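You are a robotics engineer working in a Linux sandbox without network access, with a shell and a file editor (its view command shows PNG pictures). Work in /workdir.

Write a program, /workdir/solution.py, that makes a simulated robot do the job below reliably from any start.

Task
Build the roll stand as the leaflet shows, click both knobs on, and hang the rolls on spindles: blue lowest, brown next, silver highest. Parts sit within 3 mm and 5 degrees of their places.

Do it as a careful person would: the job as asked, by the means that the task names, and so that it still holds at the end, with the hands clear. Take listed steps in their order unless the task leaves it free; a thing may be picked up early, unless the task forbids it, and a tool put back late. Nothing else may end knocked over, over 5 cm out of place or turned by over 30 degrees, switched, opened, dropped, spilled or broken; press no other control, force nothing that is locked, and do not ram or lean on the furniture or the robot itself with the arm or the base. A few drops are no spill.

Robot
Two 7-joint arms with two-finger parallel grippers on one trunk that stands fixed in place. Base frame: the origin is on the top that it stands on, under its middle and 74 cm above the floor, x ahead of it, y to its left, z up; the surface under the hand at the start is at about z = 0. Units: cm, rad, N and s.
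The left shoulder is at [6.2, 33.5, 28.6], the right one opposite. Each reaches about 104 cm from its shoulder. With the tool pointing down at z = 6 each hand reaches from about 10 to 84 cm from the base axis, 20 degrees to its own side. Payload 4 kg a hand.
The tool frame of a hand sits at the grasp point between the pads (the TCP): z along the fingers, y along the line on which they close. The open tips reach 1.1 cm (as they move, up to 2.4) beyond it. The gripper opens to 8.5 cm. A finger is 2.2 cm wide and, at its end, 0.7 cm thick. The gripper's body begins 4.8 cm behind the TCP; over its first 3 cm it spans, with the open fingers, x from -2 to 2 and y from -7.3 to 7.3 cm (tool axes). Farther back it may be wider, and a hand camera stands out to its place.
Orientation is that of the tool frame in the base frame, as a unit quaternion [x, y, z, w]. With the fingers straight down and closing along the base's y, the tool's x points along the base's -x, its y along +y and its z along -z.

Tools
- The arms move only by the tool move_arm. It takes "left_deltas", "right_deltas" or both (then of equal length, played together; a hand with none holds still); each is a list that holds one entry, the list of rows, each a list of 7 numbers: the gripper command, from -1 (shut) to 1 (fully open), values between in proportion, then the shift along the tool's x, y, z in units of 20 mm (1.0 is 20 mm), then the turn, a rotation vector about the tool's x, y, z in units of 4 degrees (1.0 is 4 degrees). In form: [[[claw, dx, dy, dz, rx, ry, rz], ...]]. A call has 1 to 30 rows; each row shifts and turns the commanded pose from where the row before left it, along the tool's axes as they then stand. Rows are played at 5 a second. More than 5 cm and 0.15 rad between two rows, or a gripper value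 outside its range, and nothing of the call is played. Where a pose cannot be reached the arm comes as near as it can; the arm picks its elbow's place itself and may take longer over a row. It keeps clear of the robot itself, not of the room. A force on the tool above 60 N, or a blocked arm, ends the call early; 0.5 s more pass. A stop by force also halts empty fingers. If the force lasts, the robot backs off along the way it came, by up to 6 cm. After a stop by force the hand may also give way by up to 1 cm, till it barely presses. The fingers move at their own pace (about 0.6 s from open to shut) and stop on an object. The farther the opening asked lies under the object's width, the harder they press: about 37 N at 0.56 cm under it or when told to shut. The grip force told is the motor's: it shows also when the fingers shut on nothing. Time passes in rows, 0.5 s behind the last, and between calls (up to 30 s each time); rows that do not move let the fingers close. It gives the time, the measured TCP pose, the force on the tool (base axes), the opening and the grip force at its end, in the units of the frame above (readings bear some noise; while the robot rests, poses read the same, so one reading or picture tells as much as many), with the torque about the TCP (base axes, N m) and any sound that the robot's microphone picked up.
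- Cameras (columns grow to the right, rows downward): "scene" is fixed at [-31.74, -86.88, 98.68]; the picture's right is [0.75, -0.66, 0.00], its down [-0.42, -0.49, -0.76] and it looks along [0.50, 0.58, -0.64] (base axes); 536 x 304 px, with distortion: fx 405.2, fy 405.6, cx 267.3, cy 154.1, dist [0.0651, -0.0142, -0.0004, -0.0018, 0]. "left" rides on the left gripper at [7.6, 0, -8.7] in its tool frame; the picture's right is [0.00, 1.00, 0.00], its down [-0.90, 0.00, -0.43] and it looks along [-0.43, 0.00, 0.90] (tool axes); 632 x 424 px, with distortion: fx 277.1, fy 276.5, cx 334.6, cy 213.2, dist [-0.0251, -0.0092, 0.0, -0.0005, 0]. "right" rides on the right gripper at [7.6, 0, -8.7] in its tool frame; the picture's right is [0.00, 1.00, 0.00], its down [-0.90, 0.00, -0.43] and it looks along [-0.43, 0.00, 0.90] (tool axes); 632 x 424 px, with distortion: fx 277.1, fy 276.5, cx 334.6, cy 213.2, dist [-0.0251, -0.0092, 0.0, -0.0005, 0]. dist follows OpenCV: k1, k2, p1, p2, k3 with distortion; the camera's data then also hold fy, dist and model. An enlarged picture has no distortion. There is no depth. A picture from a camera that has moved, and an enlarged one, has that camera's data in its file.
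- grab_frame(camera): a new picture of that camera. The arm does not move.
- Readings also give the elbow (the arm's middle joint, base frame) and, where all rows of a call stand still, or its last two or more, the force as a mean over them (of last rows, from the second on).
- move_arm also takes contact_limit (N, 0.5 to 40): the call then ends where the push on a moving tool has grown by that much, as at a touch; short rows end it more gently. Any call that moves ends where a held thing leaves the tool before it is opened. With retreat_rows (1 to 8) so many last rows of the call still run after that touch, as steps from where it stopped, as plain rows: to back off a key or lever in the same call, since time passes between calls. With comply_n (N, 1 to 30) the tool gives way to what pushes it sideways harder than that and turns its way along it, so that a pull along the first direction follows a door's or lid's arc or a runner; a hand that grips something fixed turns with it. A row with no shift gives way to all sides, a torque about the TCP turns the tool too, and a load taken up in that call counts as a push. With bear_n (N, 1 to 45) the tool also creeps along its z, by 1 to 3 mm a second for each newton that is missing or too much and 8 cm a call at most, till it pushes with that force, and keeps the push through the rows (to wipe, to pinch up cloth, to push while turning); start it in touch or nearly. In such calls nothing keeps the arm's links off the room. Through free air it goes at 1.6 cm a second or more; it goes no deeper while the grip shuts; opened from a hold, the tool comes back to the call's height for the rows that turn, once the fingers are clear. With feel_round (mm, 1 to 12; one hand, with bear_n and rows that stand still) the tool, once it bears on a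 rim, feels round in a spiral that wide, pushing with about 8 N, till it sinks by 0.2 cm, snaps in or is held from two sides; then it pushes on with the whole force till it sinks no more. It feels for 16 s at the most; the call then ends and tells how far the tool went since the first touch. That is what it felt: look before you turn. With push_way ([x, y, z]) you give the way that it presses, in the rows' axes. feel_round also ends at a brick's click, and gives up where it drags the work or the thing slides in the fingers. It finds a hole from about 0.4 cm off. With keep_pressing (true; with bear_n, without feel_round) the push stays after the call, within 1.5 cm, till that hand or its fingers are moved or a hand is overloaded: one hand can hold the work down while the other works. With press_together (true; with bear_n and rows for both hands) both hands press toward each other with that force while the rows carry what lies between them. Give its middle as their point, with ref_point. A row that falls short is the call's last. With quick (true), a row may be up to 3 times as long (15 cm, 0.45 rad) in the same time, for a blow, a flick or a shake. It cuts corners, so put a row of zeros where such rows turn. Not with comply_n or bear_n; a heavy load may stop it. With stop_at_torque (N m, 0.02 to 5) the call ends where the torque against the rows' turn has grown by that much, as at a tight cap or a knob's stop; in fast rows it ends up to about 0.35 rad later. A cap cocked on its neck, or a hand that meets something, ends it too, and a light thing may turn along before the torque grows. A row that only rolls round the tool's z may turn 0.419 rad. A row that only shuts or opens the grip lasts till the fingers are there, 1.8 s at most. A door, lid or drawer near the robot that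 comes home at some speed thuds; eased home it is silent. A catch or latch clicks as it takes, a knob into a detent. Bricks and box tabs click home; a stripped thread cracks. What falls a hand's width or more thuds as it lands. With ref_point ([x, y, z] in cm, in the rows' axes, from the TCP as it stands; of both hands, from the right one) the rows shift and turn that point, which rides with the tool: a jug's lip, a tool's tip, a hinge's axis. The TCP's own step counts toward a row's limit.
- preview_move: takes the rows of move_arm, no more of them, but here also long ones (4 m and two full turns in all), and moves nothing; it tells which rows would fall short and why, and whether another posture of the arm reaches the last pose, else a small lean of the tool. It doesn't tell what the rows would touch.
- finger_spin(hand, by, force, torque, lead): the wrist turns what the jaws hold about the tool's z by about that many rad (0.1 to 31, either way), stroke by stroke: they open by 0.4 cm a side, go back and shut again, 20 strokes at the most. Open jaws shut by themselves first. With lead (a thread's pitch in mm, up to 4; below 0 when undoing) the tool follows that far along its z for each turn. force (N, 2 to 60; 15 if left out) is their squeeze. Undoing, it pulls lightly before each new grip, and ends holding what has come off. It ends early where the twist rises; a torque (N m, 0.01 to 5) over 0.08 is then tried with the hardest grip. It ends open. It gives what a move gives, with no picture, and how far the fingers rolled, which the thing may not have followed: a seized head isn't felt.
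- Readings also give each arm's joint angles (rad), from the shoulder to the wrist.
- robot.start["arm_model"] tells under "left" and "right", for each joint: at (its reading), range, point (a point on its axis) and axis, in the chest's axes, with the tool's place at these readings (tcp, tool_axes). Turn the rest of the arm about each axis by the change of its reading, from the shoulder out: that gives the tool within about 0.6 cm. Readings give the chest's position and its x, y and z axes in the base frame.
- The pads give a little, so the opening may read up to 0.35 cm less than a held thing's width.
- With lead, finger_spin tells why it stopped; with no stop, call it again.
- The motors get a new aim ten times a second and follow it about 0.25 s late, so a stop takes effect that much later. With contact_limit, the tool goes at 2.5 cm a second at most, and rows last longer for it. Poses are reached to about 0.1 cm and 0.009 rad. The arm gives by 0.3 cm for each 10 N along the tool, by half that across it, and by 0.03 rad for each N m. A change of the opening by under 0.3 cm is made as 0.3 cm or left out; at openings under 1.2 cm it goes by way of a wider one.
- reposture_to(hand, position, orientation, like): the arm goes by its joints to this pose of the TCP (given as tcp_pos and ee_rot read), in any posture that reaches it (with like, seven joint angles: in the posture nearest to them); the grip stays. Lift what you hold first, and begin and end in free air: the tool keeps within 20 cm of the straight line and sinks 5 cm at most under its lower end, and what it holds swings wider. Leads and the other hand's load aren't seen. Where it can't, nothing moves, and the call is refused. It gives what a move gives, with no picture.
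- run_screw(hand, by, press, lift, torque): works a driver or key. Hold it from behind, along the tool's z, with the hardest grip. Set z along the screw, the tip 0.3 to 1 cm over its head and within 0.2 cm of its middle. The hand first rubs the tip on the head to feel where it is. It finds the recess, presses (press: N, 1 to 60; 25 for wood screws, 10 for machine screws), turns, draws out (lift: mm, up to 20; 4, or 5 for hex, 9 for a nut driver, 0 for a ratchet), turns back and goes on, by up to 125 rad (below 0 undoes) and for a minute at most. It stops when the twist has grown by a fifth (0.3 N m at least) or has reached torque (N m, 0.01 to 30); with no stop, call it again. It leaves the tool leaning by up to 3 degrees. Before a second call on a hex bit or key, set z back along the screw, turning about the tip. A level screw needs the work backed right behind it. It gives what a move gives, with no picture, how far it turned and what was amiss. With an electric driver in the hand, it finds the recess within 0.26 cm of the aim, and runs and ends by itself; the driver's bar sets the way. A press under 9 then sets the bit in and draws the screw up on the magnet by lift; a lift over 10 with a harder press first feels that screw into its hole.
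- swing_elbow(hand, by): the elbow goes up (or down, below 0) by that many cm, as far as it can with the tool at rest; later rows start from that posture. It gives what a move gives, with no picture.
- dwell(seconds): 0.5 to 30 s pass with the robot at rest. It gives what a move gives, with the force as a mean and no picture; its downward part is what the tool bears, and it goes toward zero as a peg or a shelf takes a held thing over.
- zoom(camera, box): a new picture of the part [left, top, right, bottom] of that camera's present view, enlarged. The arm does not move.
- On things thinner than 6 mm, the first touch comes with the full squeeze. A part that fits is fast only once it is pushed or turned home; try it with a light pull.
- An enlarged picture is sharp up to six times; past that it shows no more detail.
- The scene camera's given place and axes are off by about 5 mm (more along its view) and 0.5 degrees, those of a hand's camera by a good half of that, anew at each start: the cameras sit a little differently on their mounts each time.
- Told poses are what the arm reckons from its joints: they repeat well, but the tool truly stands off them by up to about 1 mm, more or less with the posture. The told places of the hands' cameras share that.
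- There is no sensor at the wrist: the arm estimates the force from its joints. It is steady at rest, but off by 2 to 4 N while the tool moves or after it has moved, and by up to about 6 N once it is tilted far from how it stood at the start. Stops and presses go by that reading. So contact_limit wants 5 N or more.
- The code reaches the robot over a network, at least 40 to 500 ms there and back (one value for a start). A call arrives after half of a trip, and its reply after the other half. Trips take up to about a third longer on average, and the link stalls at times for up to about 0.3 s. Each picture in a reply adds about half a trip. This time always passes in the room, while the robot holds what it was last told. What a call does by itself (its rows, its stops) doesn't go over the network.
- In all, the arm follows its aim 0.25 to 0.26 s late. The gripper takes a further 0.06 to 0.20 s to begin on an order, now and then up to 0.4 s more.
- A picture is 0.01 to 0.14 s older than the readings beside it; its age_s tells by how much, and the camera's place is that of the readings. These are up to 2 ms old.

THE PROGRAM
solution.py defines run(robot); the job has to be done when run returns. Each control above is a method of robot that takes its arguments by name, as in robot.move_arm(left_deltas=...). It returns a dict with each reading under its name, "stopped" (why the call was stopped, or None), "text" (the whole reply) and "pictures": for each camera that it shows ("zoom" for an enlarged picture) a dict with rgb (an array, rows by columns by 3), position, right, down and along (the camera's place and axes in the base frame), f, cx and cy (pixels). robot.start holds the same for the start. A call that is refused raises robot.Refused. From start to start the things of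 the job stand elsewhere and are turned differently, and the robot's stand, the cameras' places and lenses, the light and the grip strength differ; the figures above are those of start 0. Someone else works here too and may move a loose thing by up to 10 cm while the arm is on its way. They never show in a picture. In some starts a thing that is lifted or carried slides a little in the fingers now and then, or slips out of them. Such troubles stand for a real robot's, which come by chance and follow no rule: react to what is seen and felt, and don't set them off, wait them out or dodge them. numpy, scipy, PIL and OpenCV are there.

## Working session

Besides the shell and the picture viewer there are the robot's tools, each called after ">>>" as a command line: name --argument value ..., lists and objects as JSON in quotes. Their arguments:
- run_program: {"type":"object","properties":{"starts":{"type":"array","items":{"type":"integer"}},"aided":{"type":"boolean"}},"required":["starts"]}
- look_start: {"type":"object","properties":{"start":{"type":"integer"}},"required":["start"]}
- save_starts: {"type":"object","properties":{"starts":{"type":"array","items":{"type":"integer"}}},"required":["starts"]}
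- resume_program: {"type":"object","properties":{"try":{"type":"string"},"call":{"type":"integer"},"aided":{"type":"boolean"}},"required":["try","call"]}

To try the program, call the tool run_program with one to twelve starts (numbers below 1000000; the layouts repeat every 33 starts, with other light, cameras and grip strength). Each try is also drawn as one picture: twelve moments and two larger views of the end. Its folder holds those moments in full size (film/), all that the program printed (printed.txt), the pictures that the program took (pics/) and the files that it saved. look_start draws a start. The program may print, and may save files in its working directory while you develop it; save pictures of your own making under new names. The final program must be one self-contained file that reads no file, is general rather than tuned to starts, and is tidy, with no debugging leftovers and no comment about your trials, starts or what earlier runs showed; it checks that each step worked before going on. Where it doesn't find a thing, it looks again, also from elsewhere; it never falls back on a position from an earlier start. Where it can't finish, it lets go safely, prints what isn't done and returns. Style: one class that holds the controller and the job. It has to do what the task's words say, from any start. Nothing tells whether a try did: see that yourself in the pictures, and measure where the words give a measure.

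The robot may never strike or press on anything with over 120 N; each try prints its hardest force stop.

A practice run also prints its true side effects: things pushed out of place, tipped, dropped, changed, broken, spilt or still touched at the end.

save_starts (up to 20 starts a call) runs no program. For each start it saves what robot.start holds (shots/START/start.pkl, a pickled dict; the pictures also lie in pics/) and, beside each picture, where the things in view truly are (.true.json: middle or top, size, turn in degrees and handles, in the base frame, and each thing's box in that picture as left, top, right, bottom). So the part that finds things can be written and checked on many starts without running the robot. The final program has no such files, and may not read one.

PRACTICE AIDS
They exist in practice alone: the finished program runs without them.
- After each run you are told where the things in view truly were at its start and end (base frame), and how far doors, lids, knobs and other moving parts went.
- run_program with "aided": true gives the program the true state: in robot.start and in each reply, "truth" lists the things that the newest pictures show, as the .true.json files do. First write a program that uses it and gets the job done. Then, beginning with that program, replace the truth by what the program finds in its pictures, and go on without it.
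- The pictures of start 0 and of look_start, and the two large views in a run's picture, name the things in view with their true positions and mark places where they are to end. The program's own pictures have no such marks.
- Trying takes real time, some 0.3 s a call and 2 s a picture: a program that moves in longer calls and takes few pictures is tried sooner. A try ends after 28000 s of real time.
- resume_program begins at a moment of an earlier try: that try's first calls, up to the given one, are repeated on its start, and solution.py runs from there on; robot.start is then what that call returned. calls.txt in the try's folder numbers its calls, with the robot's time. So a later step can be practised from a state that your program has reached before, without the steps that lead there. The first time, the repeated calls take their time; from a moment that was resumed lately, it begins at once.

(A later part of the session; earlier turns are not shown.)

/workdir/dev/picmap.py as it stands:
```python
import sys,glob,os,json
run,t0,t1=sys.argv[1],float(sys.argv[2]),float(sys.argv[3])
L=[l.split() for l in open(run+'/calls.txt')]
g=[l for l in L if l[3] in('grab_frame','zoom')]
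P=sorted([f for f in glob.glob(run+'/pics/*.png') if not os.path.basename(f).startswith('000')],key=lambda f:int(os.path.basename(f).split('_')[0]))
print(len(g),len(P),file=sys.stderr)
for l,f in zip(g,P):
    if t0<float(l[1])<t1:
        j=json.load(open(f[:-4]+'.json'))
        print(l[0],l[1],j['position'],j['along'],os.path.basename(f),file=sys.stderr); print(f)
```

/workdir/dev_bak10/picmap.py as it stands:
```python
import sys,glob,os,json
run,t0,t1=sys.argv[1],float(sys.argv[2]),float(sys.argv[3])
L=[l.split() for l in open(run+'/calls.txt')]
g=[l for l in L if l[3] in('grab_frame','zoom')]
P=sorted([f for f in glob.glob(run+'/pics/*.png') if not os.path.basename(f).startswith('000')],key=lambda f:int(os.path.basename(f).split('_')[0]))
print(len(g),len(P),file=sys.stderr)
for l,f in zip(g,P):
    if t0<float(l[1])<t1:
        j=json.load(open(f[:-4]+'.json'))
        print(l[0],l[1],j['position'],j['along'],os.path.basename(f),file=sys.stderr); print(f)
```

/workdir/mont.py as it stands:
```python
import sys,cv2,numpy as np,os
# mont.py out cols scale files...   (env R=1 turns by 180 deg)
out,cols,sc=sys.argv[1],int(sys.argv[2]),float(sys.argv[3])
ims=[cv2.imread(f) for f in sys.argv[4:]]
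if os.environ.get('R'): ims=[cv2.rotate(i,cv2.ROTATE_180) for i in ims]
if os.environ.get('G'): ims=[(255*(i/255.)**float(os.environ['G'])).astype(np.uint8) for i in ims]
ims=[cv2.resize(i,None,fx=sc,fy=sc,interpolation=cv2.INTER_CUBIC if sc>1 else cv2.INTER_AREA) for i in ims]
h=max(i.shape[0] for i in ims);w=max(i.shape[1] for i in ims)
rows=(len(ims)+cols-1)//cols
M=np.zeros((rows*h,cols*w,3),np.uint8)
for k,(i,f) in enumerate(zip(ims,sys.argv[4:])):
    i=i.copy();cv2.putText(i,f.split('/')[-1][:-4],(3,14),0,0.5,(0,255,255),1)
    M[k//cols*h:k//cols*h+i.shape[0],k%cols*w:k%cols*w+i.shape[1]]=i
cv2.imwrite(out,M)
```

```bash
cd /workdir; cmp solution.py final_v2.py && echo same; cat >> ends3.txt <<'E'
693|31.6 3.2 -151|p 41.4 8.7 8.9 119;p 21.7 -2.3 8.9 119;s 34.2 -1.6 6.3 -151;U 34.3 -1.6 5.7 29;s 31.5 3.2 8.3 30;B 31.7 3.2 7.7 29;s 28.8 8.0 10.3 -151;F 29.0 8.0 9.7 29;r 36.1 -4.8 4.7 -151;t 27.1 11.4 15.1 -151;k 17.1 5.9 16.6 0;k 36.9 17.0 16.6 0
727|27.3 18.8 -92|p 27.7 30.1 8.9 178;p 26.9 7.5 8.9 178;s 32.8 18.7 6.3 -92;U 32.7 18.6 5.7 -92;s 27.3 18.9 8.3 -92;B 27.5 18.8 7.7 -92;s 21.8 19.2 10.3 -92;F 21.6 19.1 9.7 88;r 36.5 18.5 4.7 -92;t 18.0 19.2 15.1 -92;k 18.3 30.5 16.6 0;k 17.5 7.9 16.6 0
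761|29.5 14.5 62|p 34.8 24.5 8.9 152;p 24.2 4.6 8.9 152;s 34.4 12.0 6.3 -118;U 34.3 12.1 5.7 -118;s 29.6 14.7 8.3 -118;B 29.6 14.5 7.7 -118;s 24.6 17.1 10.3 62;F 24.8 17.3 9.7 -118;r 37.7 10.2 4.7 -118;t 21.4 19.0 15.1 -118;k 26.5 28.9 16.6 0;k 16.0 9.0 16.6 0
796|34.5 -11.9 91|p 34.3 -0.5 8.9 1;p 34.8 -23.2 8.9 1;s 29.0 -11.9 6.3 -89;U 29.0 -12.0 5.7 91;s 40.1 -11.7 10.3 -89;B 34.7 -11.8 7.7 -89;s 34.6 -11.8 8.3 91;F 40.2 -11.7 9.7 91;r 25.4 -12.0 4.7 -89;t 43.8 -11.6 15.1 -89;k 43.7 -0.3 16.6 0;k 44.2 -23.0 16.6 0
865|24.6 -3.6 -91|p 24.8 7.6 8.9 179;p 24.6 -14.9 8.9 179;s 30.1 -3.7 6.3 -91;U 30.1 -3.7 5.7 89;s 24.7 -3.6 8.3 90;B 24.7 -3.7 7.7 89;s 19.2 -3.6 10.3 -90;F 19.3 -3.4 9.7 -90;r 33.9 -3.8 4.7 -90;t 15.4 -3.4 15.1 89;k 15.4 7.8 16.6 0;k 15.2 -14.8 16.6 0
E
python3 meas.py < ends3.txt | tail -5
python3 dev/picmap.py runs/034_start830 330 2300 > /tmp/fl.txt
```

```text
same
693 worst 1.8 mm, 1 deg | p0.7 p0.4 s1.0 U0.3 s1.1 B1.0 s1.3 F0.8 r0.6 t0.9 k1.4 k1.8
727 worst 2.3 mm, 0 deg | p0.1 p0.1 s1.1 U1.0 s1.1 B2.0 s2.1 F2.3 r0.6 t0.7 k1.3 k1.3
761 worst 2.6 mm, 0 deg | p0.3 p0.7 s1.1 U1.9 s2.3 B1.0 s0.7 F2.6 r1.0 t1.7 k1.2 k1.1
796 worst 2.2 mm, 0 deg | p1.1 p0.5 s1.3 U0.3 s1.4 B2.2 s1.5 F2.2 r1.5 t1.0 k1.8 k1.5
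865 worst 2.5 mm, 1 deg | p1.4 p1.0 s0.7 U0.5 s1.1 B1.4 s1.2 F2.5 r1.6 t1.5 k0.3 k0.3184 184
127 338.7 [43.4, -34.38, 19.55] [0.0016, 0.4291, -0.9033] 157_right.png
130 345.7 [26.0, 2.25, 30.29] [0.0492, 0.4404, -0.8964] 161_right.png
132 348.0 [26.13, 2.38, 27.92] [0.0441, 0.4308, -0.9014] 163_right.png
134 352.6 [26.14, 2.39, 25.26] [0.0436, 0.4335, -0.9001] 165_right.png
138 358.5 [26.17, 2.3, 32.2] [0.0438, 0.4339, -0.8998] 169_right.png
143 382.1 [18.7, -13.26, 18.84] [-0.2128, -0.3711, -0.9039] 175_left.png
149 392.4 [18.91, -13.4, 18.81] [-0.2161, -0.3696, -0.9037] 182_left.png
152 398.3 [30.32, 9.21, 32.08] [-0.2306, -0.326, -0.9168] 185_left.png
155 401.8 [30.62, 9.39, 29.35] [-0.2381, -0.3265, -0.9147] 188_left.png
176 432.9 [30.27, 9.04, 34.12] [-0.2313, -0.3234, -0.9176] 210_left.png
179 443.5 [19.18, 0.01, 18.66] [-0.219, -0.3921, -0.8934] 214_left.png
185 453.7 [19.16, -0.13, 18.61] [-0.2166, -0.3996, -0.8907] 220_left.png
188 460.8 [33.21, 31.9, 31.88] [-0.2514, -0.3413, -0.9058] 223_left.png
192 465.7 [32.87, 32.04, 29.29] [-0.2428, -0.3426, -0.9076] 228_left.png
210 493.2 [32.97, 31.96, 33.68] [-0.2551, -0.3418, -0.9045] 247_left.png
213 527.7 [20.92, 58.23, 18.69] [-0.2135, -0.4376, -0.8734] 251_left.png
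222 543.2 [19.25, 58.13, 19.11] [-0.2153, -0.4231, -0.8802] 260_left.png
229 561.1 [47.37, 19.75, 39.96] [-0.2653, -0.1526, -0.952] 268_left.png
231 565.8 [30.58, 24.46, 40.05] [0.1483, -0.2708, -0.9512] 270_left.png
233 571.4 [27.11, 45.89, 36.08] [0.1618, -0.2675, -0.9499] 272_left.png
235 576.1 [43.3, 41.48, 36.15] [-0.2704, -0.1477, -0.9513] 274_left.png
237 588.0 [36.73, 39.75, 34.31] [-0.2681, -0.1553, -0.9508] 277_left.png
239 592.7 [21.58, 43.72, 34.24] [0.151, -0.266, -0.9521] 279_left.png
241 608.7 [22.47, 42.01, 29.32] [0.1608, -0.272, -0.9488] 281_left.png
243 613.7 [34.46, 38.79, 29.28] [-0.2752, -0.1531, -0.9492] 283_left.png
259 682.1 [47.36, 19.9, 40.04] [-0.2664, -0.1543, -0.9514] 301_left.png
261 686.8 [30.54, 24.44, 40.02] [0.1539, -0.2724, -0.9498] 303_left.png
263 692.6 [20.98, 43.27, 36.16] [0.1557, -0.2688, -0.9505] 305_left.png
265 697.4 [37.15, 39.01, 36.08] [-0.2732, -0.1543, -0.9495] 307_left.png
267 710.4 [44.05, 35.96, 29.96] [-0.265, -0.148, -0.9528] 309_left.png
269 715.3 [32.09, 39.16, 29.82] [0.1578, -0.275, -0.9484] 312_left.png
274 743.9 [25.47, 34.7, 18.22] [0.5921, -0.159, -0.7899] 317_left.png
280 757.3 [30.4, 24.51, 40.04] [0.1565, -0.2721, -0.9495] 324_left.png
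282 762.3 [47.29, 19.84, 40.0] [-0.2673, -0.1542, -0.9513] 326_left.png
284 767.6 [47.29, 37.27, 36.15] [-0.268, -0.1537, -0.9511] 328_left.png
286 772.6 [31.47, 41.5, 36.17] [0.1568, -0.2684, -0.9504] 330_left.png
288 786.8 [22.11, 41.45, 29.84] [0.1568, -0.2687, -0.9503] 332_left.png
290 791.9 [34.15, 38.26, 29.87] [-0.2756, -0.1549, -0.9487] 334_left.png
294 829.3 [34.04, 40.6, 19.04] [-0.4163, -0.3712, -0.83] 339_left.png
310 858.6 [47.56, 19.83, 39.85] [-0.2741, -0.1548, -0.9492] 355_left.png
312 863.4 [30.56, 24.47, 39.99] [0.1547, -0.269, -0.9506] 357_left.png
314 869.1 [20.45, 44.12, 36.13] [0.1558, -0.2683, -0.9506] 360_left.png
316 874.0 [36.6, 39.81, 36.13] [-0.2703, -0.1545, -0.9503] 362_left.png
318 886.8 [33.8, 38.29, 29.75] [-0.2662, -0.1503, -0.9522] 364_left.png
320 891.8 [22.0, 41.53, 29.77] [0.1564, -0.2687, -0.9504] 366_left.png
325 936.4 [25.06, 28.1, 21.21] [0.0833, 0.3274, -0.9412] 372_left.png
343 970.6 [25.95, 19.81, 39.99] [0.2657, -0.1552, -0.9515] 390_left.png
345 978.0 [47.34, 7.54, 40.13] [-0.2632, 0.1539, -0.9524] 393_left.png
347 983.9 [36.43, 39.78, 36.21] [-0.2694, -0.1503, -0.9512] 395_left.png
349 988.6 [20.42, 44.07, 36.09] [0.1567, -0.2708, -0.9497] 397_left.png
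351 1002.3 [31.2, 41.24, 34.21] [0.1521, -0.2692, -0.951] 399_left.png
353 1007.3 [46.3, 37.12, 34.25] [-0.2678, -0.1503, -0.9517] 401_left.png
355 1027.0 [33.67, 38.26, 29.62] [-0.2646, -0.1523, -0.9523] 403_left.png
357 1031.8 [21.96, 41.62, 29.58] [0.154, -0.2744, -0.9492] 406_left.png
360 1067.6 [33.72, 40.38, 19.35] [-0.4159, -0.3618, -0.8343] 409_left.png
375 1097.5 [47.3, 19.88, 40.06] [-0.2661, -0.1575, -0.951] 425_left.png
377 1102.4 [30.45, 24.42, 40.02] [0.155, -0.2637, -0.9521] 427_left.png
379 1107.9 [20.41, 44.63, 36.0] [0.1586, -0.2712, -0.9494] 429_left.png
381 1112.9 [36.52, 40.22, 36.11] [-0.269, -0.1506, -0.9513] 431_left.png
383 1125.7 [33.8, 38.77, 29.77] [-0.272, -0.1514, -0.9503] 433_left.png
385 1130.5 [22.04, 42.04, 29.65] [0.1561, -0.2746, -0.9488] 435_left.png
388 1161.1 [34.66, 40.59, 18.7] [-0.4329, -0.3648, -0.8243] 439_left.png
404 1190.2 [47.18, 19.98, 40.11] [-0.2645, -0.1534, -0.9521] 455_left.png
406 1195.2 [30.48, 24.48, 39.94] [0.1566, -0.2738, -0.9489] 457_left.png
408 1200.4 [21.04, 44.35, 36.11] [0.1496, -0.2699, -0.9512] 459_left.png
410 1205.3 [36.92, 40.11, 36.07] [-0.2666, -0.1601, -0.9504] 461_left.png
412 1218.1 [47.68, 36.5, 34.25] [-0.2679, -0.1494, -0.9518] 463_left.png
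414 1223.0 [32.63, 40.78, 34.26] [0.1561, -0.2704, -0.95] 466_left.png
416 1242.6 [40.02, 37.79, 28.39] [0.159, -0.2707, -0.9495] 468_left.png
418 1247.5 [51.96, 34.67, 28.45] [-0.27, -0.1572, -0.9499] 470_left.png
420 1252.1 [15.79, 53.43, 43.95] [0.0018, 0.0032, -1.0] 472_left.png
422 1257.2 [18.2, 11.92, 44.08] [-0.004, -0.0014, -1.0] 474_left.png
425 1264.6 [15.96, -50.1, 43.92] [-0.0043, 0.0004, -1.0] 477_right.png
427 1269.2 [18.06, -14.06, 43.95] [0.0029, -0.0043, -1.0] 479_right.png
429 1273.8 [41.89, 41.39, 43.92] [0.0014, -0.0023, -1.0] 481_left.png
431 1277.6 [41.89, -22.7, 43.98] [0.0039, -0.0017, -1.0] 483_right.png
433 1308.8 [20.57, 43.85, 34.19] [0.1562, -0.2654, -0.9514] 486_left.png
435 1313.6 [35.81, 39.84, 34.18] [-0.2727, -0.1589, -0.9489] 488_left.png
437 1346.1 [33.73, 38.7, 28.36] [-0.2641, -0.1503, -0.9528] 490_left.png
439 1351.0 [21.88, 41.94, 28.38] [0.1621, -0.269, -0.9494] 492_left.png
444 1386.6 [25.17, 32.87, 18.52] [-0.2476, -0.2944, -0.9231] 498_right.png
461 1422.3 [47.32, 19.99, 40.0] [-0.2629, -0.156, -0.9521] 515_left.png
463 1427.3 [30.51, 24.44, 40.12] [0.1569, -0.2674, -0.9507] 517_left.png
465 1432.9 [20.34, 43.72, 36.04] [0.1466, -0.2687, -0.952] 519_left.png
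467 1437.8 [36.21, 39.43, 36.19] [-0.2676, -0.1563, -0.9508] 521_left.png
469 1451.3 [46.26, 37.08, 34.26] [-0.2675, -0.1542, -0.9512] 524_left.png
471 1456.0 [31.15, 41.23, 34.19] [0.1597, -0.274, -0.9483] 526_left.png
473 1475.8 [39.55, 38.67, 31.27] [0.1516, -0.2636, -0.9527] 528_left.png
475 1480.6 [51.27, 35.6, 31.31] [-0.2661, -0.1579, -0.9509] 530_left.png
477 1485.2 [15.91, 53.33, 44.01] [-0.0032, -0.0009, -1.0] 532_left.png
479 1490.3 [17.83, 11.95, 44.0] [0.0003, -0.0011, -1.0] 534_left.png
481 1495.5 [15.85, -49.99, 43.98] [0.0036, -0.0029, -1.0] 536_right.png
483 1500.2 [18.1, -14.2, 43.9] [-0.0023, -0.0015, -1.0] 538_right.png
485 1504.7 [41.98, 41.35, 44.07] [-0.0003, -0.0034, -1.0] 540_left.png
487 1508.5 [42.0, -22.6, 43.83] [-0.0026, -0.0003, -1.0] 542_right.png
489 1540.1 [20.53, 43.86, 34.21] [0.161, -0.2609, -0.9519] 545_left.png
491 1545.0 [35.88, 39.9, 34.13] [-0.2767, -0.1593, -0.9477] 547_left.png
493 1577.5 [34.23, 38.25, 29.78] [-0.2652, -0.1522, -0.9522] 549_left.png
495 1582.4 [22.36, 41.41, 29.82] [0.158, -0.2669, -0.9507] 551_left.png
500 1626.8 [25.68, 28.38, 21.14] [0.0707, 0.3107, -0.9479] 557_left.png
517 1657.9 [26.06, 19.84, 40.03] [0.2678, -0.1551, -0.9509] 574_left.png
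519 1665.5 [47.35, 7.45, 40.17] [-0.2651, 0.1593, -0.9509] 576_left.png
521 1671.7 [36.7, 39.73, 35.97] [-0.2732, -0.1607, -0.9484] 578_left.png
523 1676.4 [20.87, 44.11, 36.16] [0.1536, -0.2649, -0.952] 580_left.png
525 1688.7 [38.38, 40.07, 34.19] [0.1607, -0.2686, -0.9497] 582_left.png
527 1693.6 [53.51, 36.09, 34.17] [-0.2685, -0.1575, -0.9503] 584_left.png
529 1711.3 [44.42, 35.79, 29.53] [-0.2735, -0.1491, -0.9502] 587_left.png
531 1716.2 [32.54, 39.07, 29.43] [0.1572, -0.2692, -0.9502] 589_left.png
533 1720.2 [15.97, 53.5, 44.0] [0.0011, -0.004, -1.0] 591_left.png
535 1725.6 [17.97, 11.84, 43.83] [-0.0016, 0.0035, -1.0] 593_left.png
537 1730.2 [16.01, -50.1, 43.95] [-0.0032, 0.0009, -1.0] 595_right.png
539 1734.9 [17.92, -14.19, 43.93] [0.002, -0.0015, -1.0] 597_right.png
541 1739.7 [41.87, 41.39, 44.05] [0.0003, 0.0008, -1.0] 599_left.png
543 1743.6 [41.9, -22.64, 43.9] [0.0019, -0.0009, -1.0] 601_right.png
545 1775.6 [21.36, 43.41, 34.22] [0.1573, -0.2637, -0.9517] 603_left.png
547 1780.5 [36.52, 39.41, 34.17] [-0.2747, -0.1573, -0.9485] 605_left.png
549 1813.1 [34.32, 38.28, 29.82] [-0.2659, -0.1579, -0.951] 608_left.png
551 1818.0 [22.51, 41.33, 29.86] [0.1568, -0.2688, -0.9504] 610_left.png
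554 1853.5 [34.64, 40.5, 19.05] [-0.4261, -0.372, -0.8247] 613_left.png
571 1883.0 [47.34, 19.97, 40.06] [-0.27, -0.1545, -0.9504] 630_left.png
573 1887.8 [30.44, 24.37, 39.96] [0.1581, -0.2682, -0.9504] 632_left.png
575 1893.5 [21.09, 44.19, 36.1] [0.1562, -0.269, -0.9504] 634_left.png
577 1898.3 [37.18, 39.85, 36.08] [-0.2694, -0.155, -0.9504] 636_left.png
579 1912.1 [52.88, 36.13, 34.18] [-0.2694, -0.1552, -0.9504] 639_left.png
581 1917.0 [37.7, 40.13, 34.31] [0.1592, -0.262, -0.9519] 641_left.png
583 1936.5 [32.73, 38.98, 29.33] [0.1576, -0.2702, -0.9498] 643_left.png
585 1941.2 [44.67, 35.89, 29.2] [-0.2696, -0.1607, -0.9495] 645_left.png
587 1945.7 [15.92, 53.28, 44.14] [-0.0041, 0.0005, -1.0] 647_left.png
589 1950.7 [17.89, 11.85, 43.96] [0.002, 0.0006, -1.0] 649_left.png
591 1955.4 [15.95, -50.02, 43.99] [0.0018, -0.0031, -1.0] 651_right.png
593 1960.1 [18.01, -14.18, 43.92] [-0.0053, 0.0025, -1.0] 653_right.png
595 1964.9 [41.78, 41.48, 43.91] [-0.0017, -0.0019, -1.0] 655_left.png
597 1968.4 [41.9, -22.59, 44.0] [0.0052, 0.0008, -1.0] 657_right.png
599 2001.6 [21.31, 43.38, 34.27] [0.1569, -0.2652, -0.9514] 659_left.png
601 2006.5 [36.54, 39.36, 34.18] [-0.2736, -0.1531, -0.9496] 661_left.png
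603 2039.4 [45.51, 35.51, 28.42] [-0.2657, -0.1601, -0.9506] 664_left.png
605 2044.3 [33.65, 38.58, 28.53] [0.1544, -0.2666, -0.9514] 666_left.png
609 2073.0 [36.56, 33.67, 18.82] [0.4745, -0.1758, -0.8625] 670_left.png
615 2085.0 [30.48, 24.25, 39.96] [0.1598, -0.2635, -0.9513] 676_left.png
617 2089.8 [47.38, 19.97, 40.02] [-0.2684, -0.1598, -0.95] 678_left.png
619 2095.0 [47.88, 36.8, 36.17] [-0.2671, -0.1518, -0.9516] 680_left.png
621 2099.9 [31.85, 41.16, 36.14] [0.1573, -0.2679, -0.9506] 682_left.png
623 2113.4 [39.26, 39.76, 34.2] [0.1495, -0.2686, -0.9516] 684_left.png
625 2118.5 [54.33, 35.7, 34.31] [-0.2652, -0.1547, -0.9517] 686_left.png
627 2138.7 [34.64, 38.21, 29.93] [-0.2697, -0.1565, -0.9501] 688_left.png
629 2143.8 [22.79, 41.31, 29.91] [0.1545, -0.2699, -0.9504] 690_left.png
632 2179.7 [35.09, 40.94, 18.19] [-0.438, -0.41, -0.8] 694_left.png
```

View /workdir/runs/034_start830/film.png

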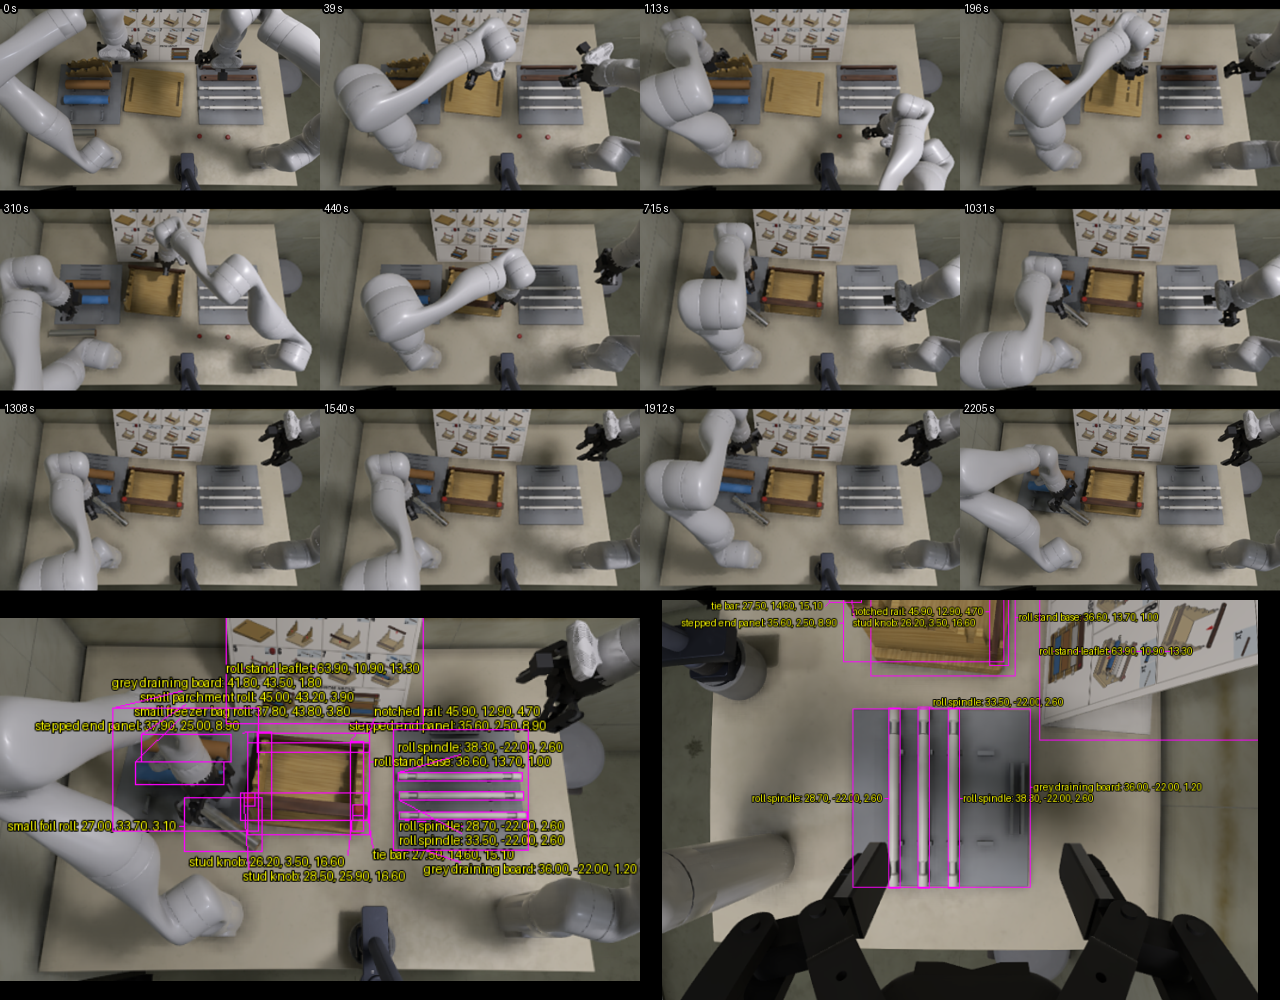

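```bash
cd /workdir; P=runs/034_start830/pics; python3 mont.py /tmp/m1.png 3 0.82 $P/251_left.png $P/260_left.png $P/272_left.png $P/274_left.png $P/281_left.png $P/283_left.png $P/305_left.png $P/307_left.png $P/312_left.png $P/317_left.png $P/332_left.png $P/339_left.png; sed -n 210,312p runs/034_start830/calls.txt | tr '\n' ';'
```

```text
210 493.2 s grab_frame;211 523.7 s move_arm;212 527.2 s move_arm;213 527.7 s grab_frame;214 530.1 s move_arm;215 533.2 s move_arm;216 534.8 s move_arm;217 536.2 s move_arm;218 538.0 s move_arm;219 539.4 s move_arm;220 541.0 s move_arm;221 542.6 s move_arm;222 543.2 s grab_frame;223 548.4 s move_arm;224 551.0 s move_arm;225 554.3 s move_arm;226 556.1 s move_arm;227 557.7 s move_arm;228 560.6 s move_arm;229 561.1 s grab_frame;230 565.4 s move_arm;231 565.8 s grab_frame;232 570.9 s move_arm;233 571.4 s grab_frame;234 575.7 s move_arm;235 576.1 s grab_frame;236 587.3 s move_arm;237 588.0 s grab_frame;238 592.2 s move_arm;239 592.7 s grab_frame;240 608.2 s move_arm;241 608.7 s grab_frame;242 613.2 s move_arm;243 613.7 s grab_frame;244 638.8 s move_arm;245 641.4 s move_arm;246 646.0 s move_arm;247 653.2 s move_arm;248 655.0 s move_arm;249 657.1 s move_arm;250 658.4 s move_arm;251 660.0 s move_arm;252 664.0 s move_arm;253 665.6 s move_arm;254 666.8 s move_arm;255 668.2 s move_arm;256 672.2 s move_arm;257 678.0 s move_arm;258 681.6 s move_arm;259 682.1 s grab_frame;260 686.4 s move_arm;261 686.8 s grab_frame;262 692.1 s move_arm;263 692.6 s grab_frame;264 696.9 s move_arm;265 697.4 s grab_frame;266 709.9 s move_arm;267 710.4 s grab_frame;268 714.8 s move_arm;269 715.3 s grab_frame;270 734.8 s move_arm;271 738.2 s move_arm;272 740.3 s move_arm;273 743.4 s reposture_to;274 743.9 s grab_frame;275 745.6 s move_arm;276 749.5 s move_arm;277 751.1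 s move_arm;278 753.6 s move_arm;279 756.8 s move_arm;280 757.3 s grab_frame;281 761.8 s move_arm;282 762.3 s grab_frame;283 767.1 s move_arm;284 767.6 s grab_frame;285 772.0 s move_arm;286 772.6 s grab_frame;287 786.2 s move_arm;288 786.8 s grab_frame;289 791.3 s move_arm;290 791.9 s grab_frame;291 824.1 s move_arm;292 826.6 s move_arm;293 828.8 s move_arm;294 829.3 s grab_frame;295 831.0 s move_arm;296 834.3 s move_arm;297 835.8 s move_arm;298 837.2 s move_arm;299 839.1 s move_arm;300 840.5 s move_arm;301 842.0 s move_arm;302 843.4 s move_arm;303 845.0 s move_arm;304 846.4 s move_arm;305 847.9 s move_arm;306 851.7 s move_arm;307 853.3 s move_arm;308 854.5 s move_arm;309 858.0 s move_arm;310 858.6 s grab_frame;311 863.0 s move_arm;312 863.4 s grab_frame;
```

```bash
cd /workdir; ls; cmp solution.py final_v2.py && echo same; wc -l solution.py dev/p*.py; ls runs | tail -20
```

```text
build.py
dev
dev_bak1
dev_bak10
dev_bak2
dev_bak3
dev_bak4
dev_bak5
dev_bak6
dev_bak7
dev_bak8
dev_bak9
ends.txt
ends2.txt
ends3.txt
final.py
final_v1.py
final_v2.py
meas.py
mont.py
pics
runs
shots
solution.py
start0
tab.py
tab2.py
same
  2398 solution.py
   694 dev/p1_shapes.py
   446 dev/p2_arm.py
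   283 dev/p3_vision.py
   166 dev/p4_survey.py
   379 dev/p5_handle.py
   455 dev/p6_job.py
    10 dev/picmap.py
  4831 total
029_start292
030_start270
031_start306
031_start340
031_start374
031_start409
031_start450
031_start484
033_start519
033_start553
033_start574
033_start590
033_start625
033_start659
034_start693
034_start727
034_start761
034_start796
034_start830
034_start865
```

View /tmp/m1.png

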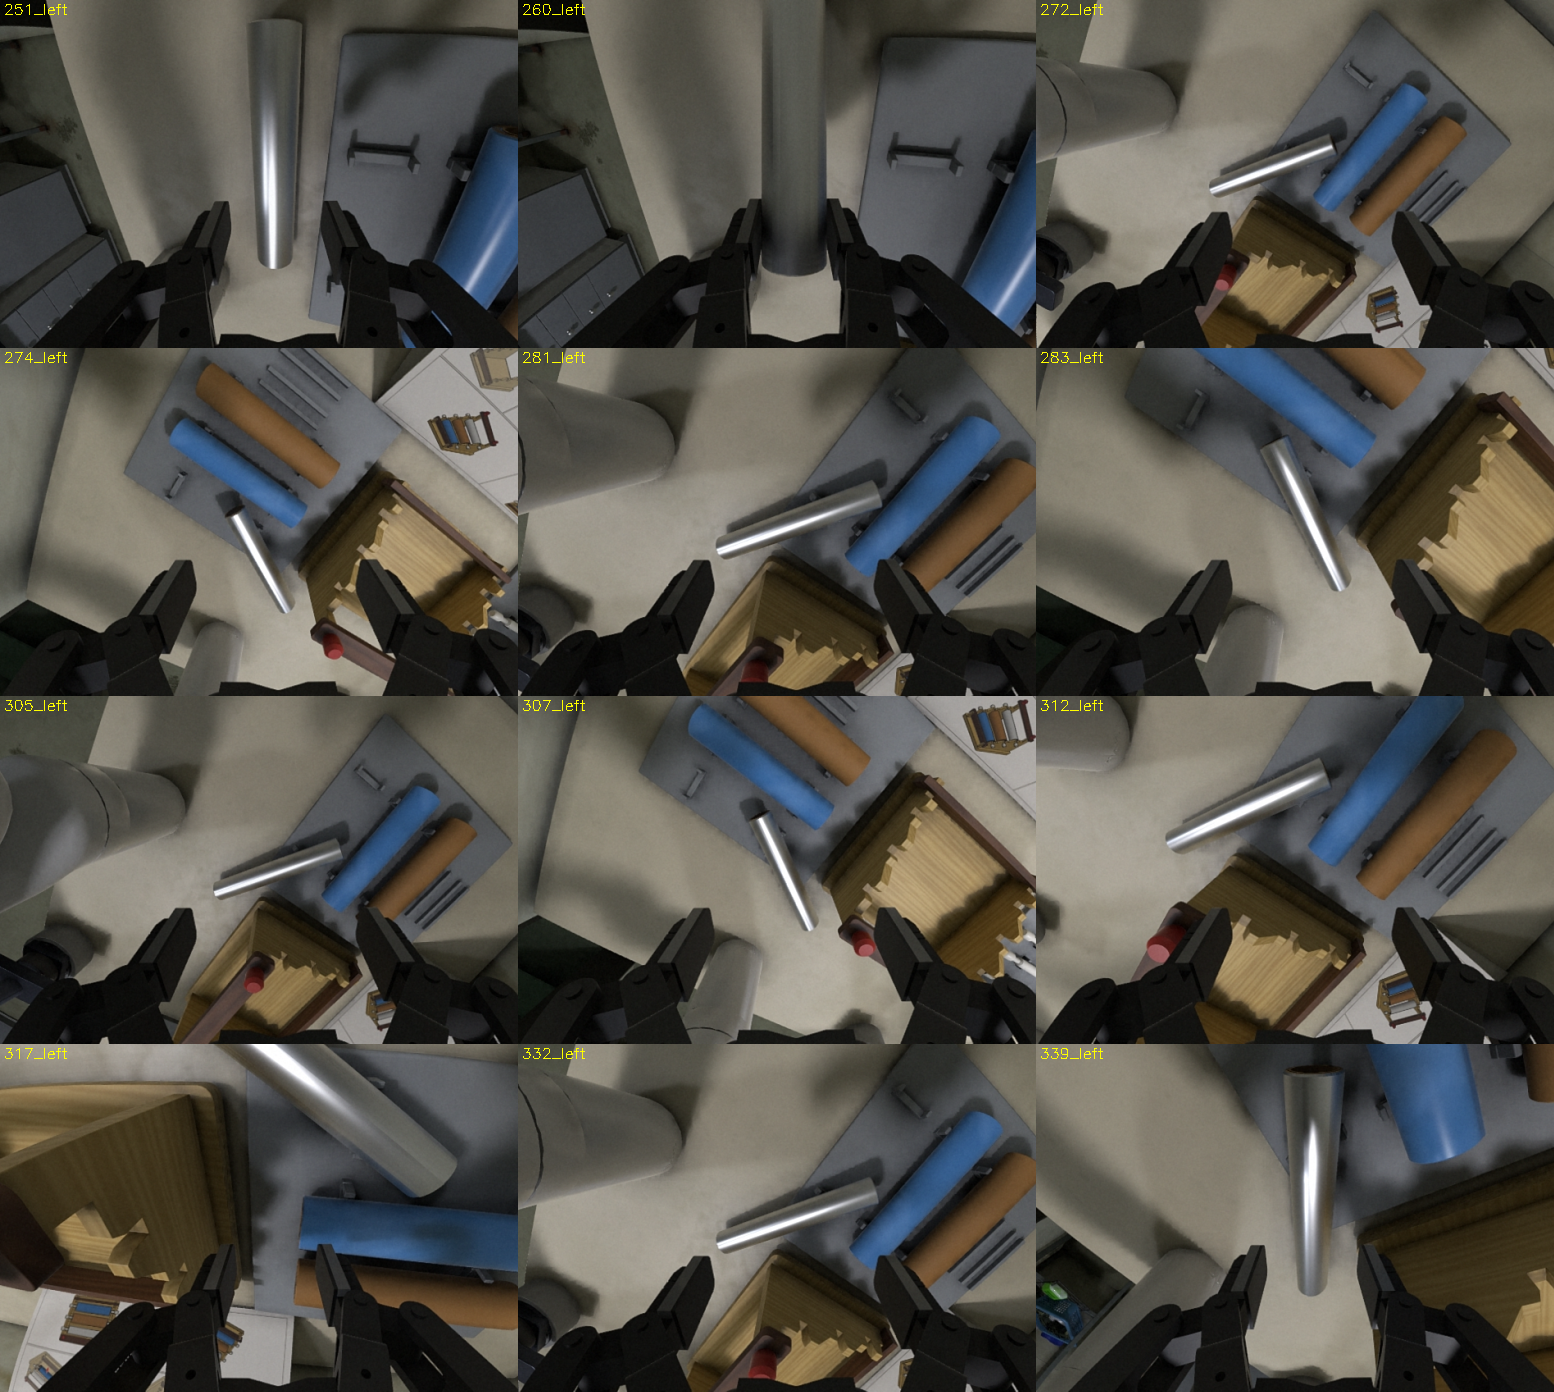

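```bash
cd /workdir; cat runs/034_start830/printed.txt; python3 dev/picmap.py runs/034_start830 540 1000 | head -220
```

```text
Trouble: the silver slipped out of the left hand.
Trouble: no hand could take the silver where it lay.
Trouble: the silver is not where it was.
Trouble: the left hand has no proper hold on the silver (3.04).
Trouble: the left hand has no proper hold on the silver (3.04).
Trouble: the silver slipped out of the left hand.
Trouble: the left hand has no proper hold on the silver (2.93).
Trouble: the right hand has no proper hold on the silver (2.93).
Trouble: the left hand has no proper hold on the silver (2.96).
Trouble: the silver slipped out of the left hand.
Trouble: the silver is not where it was.
Trouble: the left hand has no proper hold on the silver (2.93).
Giving up: the silver could not be put in its place. Not in place: silver, brown, blue.
runs/034_start830/pics/260_left.png
runs/034_start830/pics/268_left.png
runs/034_start830/pics/270_left.png
runs/034_start830/pics/272_left.png
runs/034_start830/pics/274_left.png
runs/034_start830/pics/277_left.png
runs/034_start830/pics/279_left.png
runs/034_start830/pics/281_left.png
runs/034_start830/pics/283_left.png
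runs/034_start830/pics/301_left.png
runs/034_start830/pics/303_left.png
runs/034_start830/pics/305_left.png
runs/034_start830/pics/307_left.png
runs/034_start830/pics/309_left.png
runs/034_start830/pics/312_left.png
runs/034_start830/pics/317_left.png
runs/034_start830/pics/324_left.png
runs/034_start830/pics/326_left.png
runs/034_start830/pics/328_left.png
runs/034_start830/pics/330_left.png
runs/034_start830/pics/332_left.png
runs/034_start830/pics/334_left.png
runs/034_start830/pics/339_left.png
runs/034_start830/pics/355_left.png
runs/034_start830/pics/357_left.png
runs/034_start830/pics/360_left.png
runs/034_start830/pics/362_left.png
runs/034_start830/pics/364_left.png
runs/034_start830/pics/366_left.png
runs/034_start830/pics/372_left.png
runs/034_start830/pics/390_left.png
runs/034_start830/pics/393_left.png
runs/034_start830/pics/395_left.png
runs/034_start830/pics/397_left.png184 184
222 543.2 [19.25, 58.13, 19.11] [-0.2153, -0.4231, -0.8802] 260_left.png
229 561.1 [47.37, 19.75, 39.96] [-0.2653, -0.1526, -0.952] 268_left.png
231 565.8 [30.58, 24.46, 40.05] [0.1483, -0.2708, -0.9512] 270_left.png
233 571.4 [27.11, 45.89, 36.08] [0.1618, -0.2675, -0.9499] 272_left.png
235 576.1 [43.3, 41.48, 36.15] [-0.2704, -0.1477, -0.9513] 274_left.png
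237 588.0 [36.73, 39.75, 34.31] [-0.2681, -0.1553, -0.9508] 277_left.png
239 592.7 [21.58, 43.72, 34.24] [0.151, -0.266, -0.9521] 279_left.png
241 608.7 [22.47, 42.01, 29.32] [0.1608, -0.272, -0.9488] 281_left.png
243 613.7 [34.46, 38.79, 29.28] [-0.2752, -0.1531, -0.9492] 283_left.png
259 682.1 [47.36, 19.9, 40.04] [-0.2664, -0.1543, -0.9514] 301_left.png
261 686.8 [30.54, 24.44, 40.02] [0.1539, -0.2724, -0.9498] 303_left.png
263 692.6 [20.98, 43.27, 36.16] [0.1557, -0.2688, -0.9505] 305_left.png
265 697.4 [37.15, 39.01, 36.08] [-0.2732, -0.1543, -0.9495] 307_left.png
267 710.4 [44.05, 35.96, 29.96] [-0.265, -0.148, -0.9528] 309_left.png
269 715.3 [32.09, 39.16, 29.82] [0.1578, -0.275, -0.9484] 312_left.png
274 743.9 [25.47, 34.7, 18.22] [0.5921, -0.159, -0.7899] 317_left.png
280 757.3 [30.4, 24.51, 40.04] [0.1565, -0.2721, -0.9495] 324_left.png
282 762.3 [47.29, 19.84, 40.0] [-0.2673, -0.1542, -0.9513] 326_left.png
284 767.6 [47.29, 37.27, 36.15] [-0.268, -0.1537, -0.9511] 328_left.png
286 772.6 [31.47, 41.5, 36.17] [0.1568, -0.2684, -0.9504] 330_left.png
288 786.8 [22.11, 41.45, 29.84] [0.1568, -0.2687, -0.9503] 332_left.png
290 791.9 [34.15, 38.26, 29.87] [-0.2756, -0.1549, -0.9487] 334_left.png
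294 829.3 [34.04, 40.6, 19.04] [-0.4163, -0.3712, -0.83] 339_left.png
310 858.6 [47.56, 19.83, 39.85] [-0.2741, -0.1548, -0.9492] 355_left.png
312 863.4 [30.56, 24.47, 39.99] [0.1547, -0.269, -0.9506] 357_left.png
314 869.1 [20.45, 44.12, 36.13] [0.1558, -0.2683, -0.9506] 360_left.png
316 874.0 [36.6, 39.81, 36.13] [-0.2703, -0.1545, -0.9503] 362_left.png
318 886.8 [33.8, 38.29, 29.75] [-0.2662, -0.1503, -0.9522] 364_left.png
320 891.8 [22.0, 41.53, 29.77] [0.1564, -0.2687, -0.9504] 366_left.png
325 936.4 [25.06, 28.1, 21.21] [0.0833, 0.3274, -0.9412] 372_left.png
343 970.6 [25.95, 19.81, 39.99] [0.2657, -0.1552, -0.9515] 390_left.png
345 978.0 [47.34, 7.54, 40.13] [-0.2632, 0.1539, -0.9524] 393_left.png
347 983.9 [36.43, 39.78, 36.21] [-0.2694, -0.1503, -0.9512] 395_left.png
349 988.6 [20.42, 44.07, 36.09] [0.1567, -0.2708, -0.9497] 397_left.png
```

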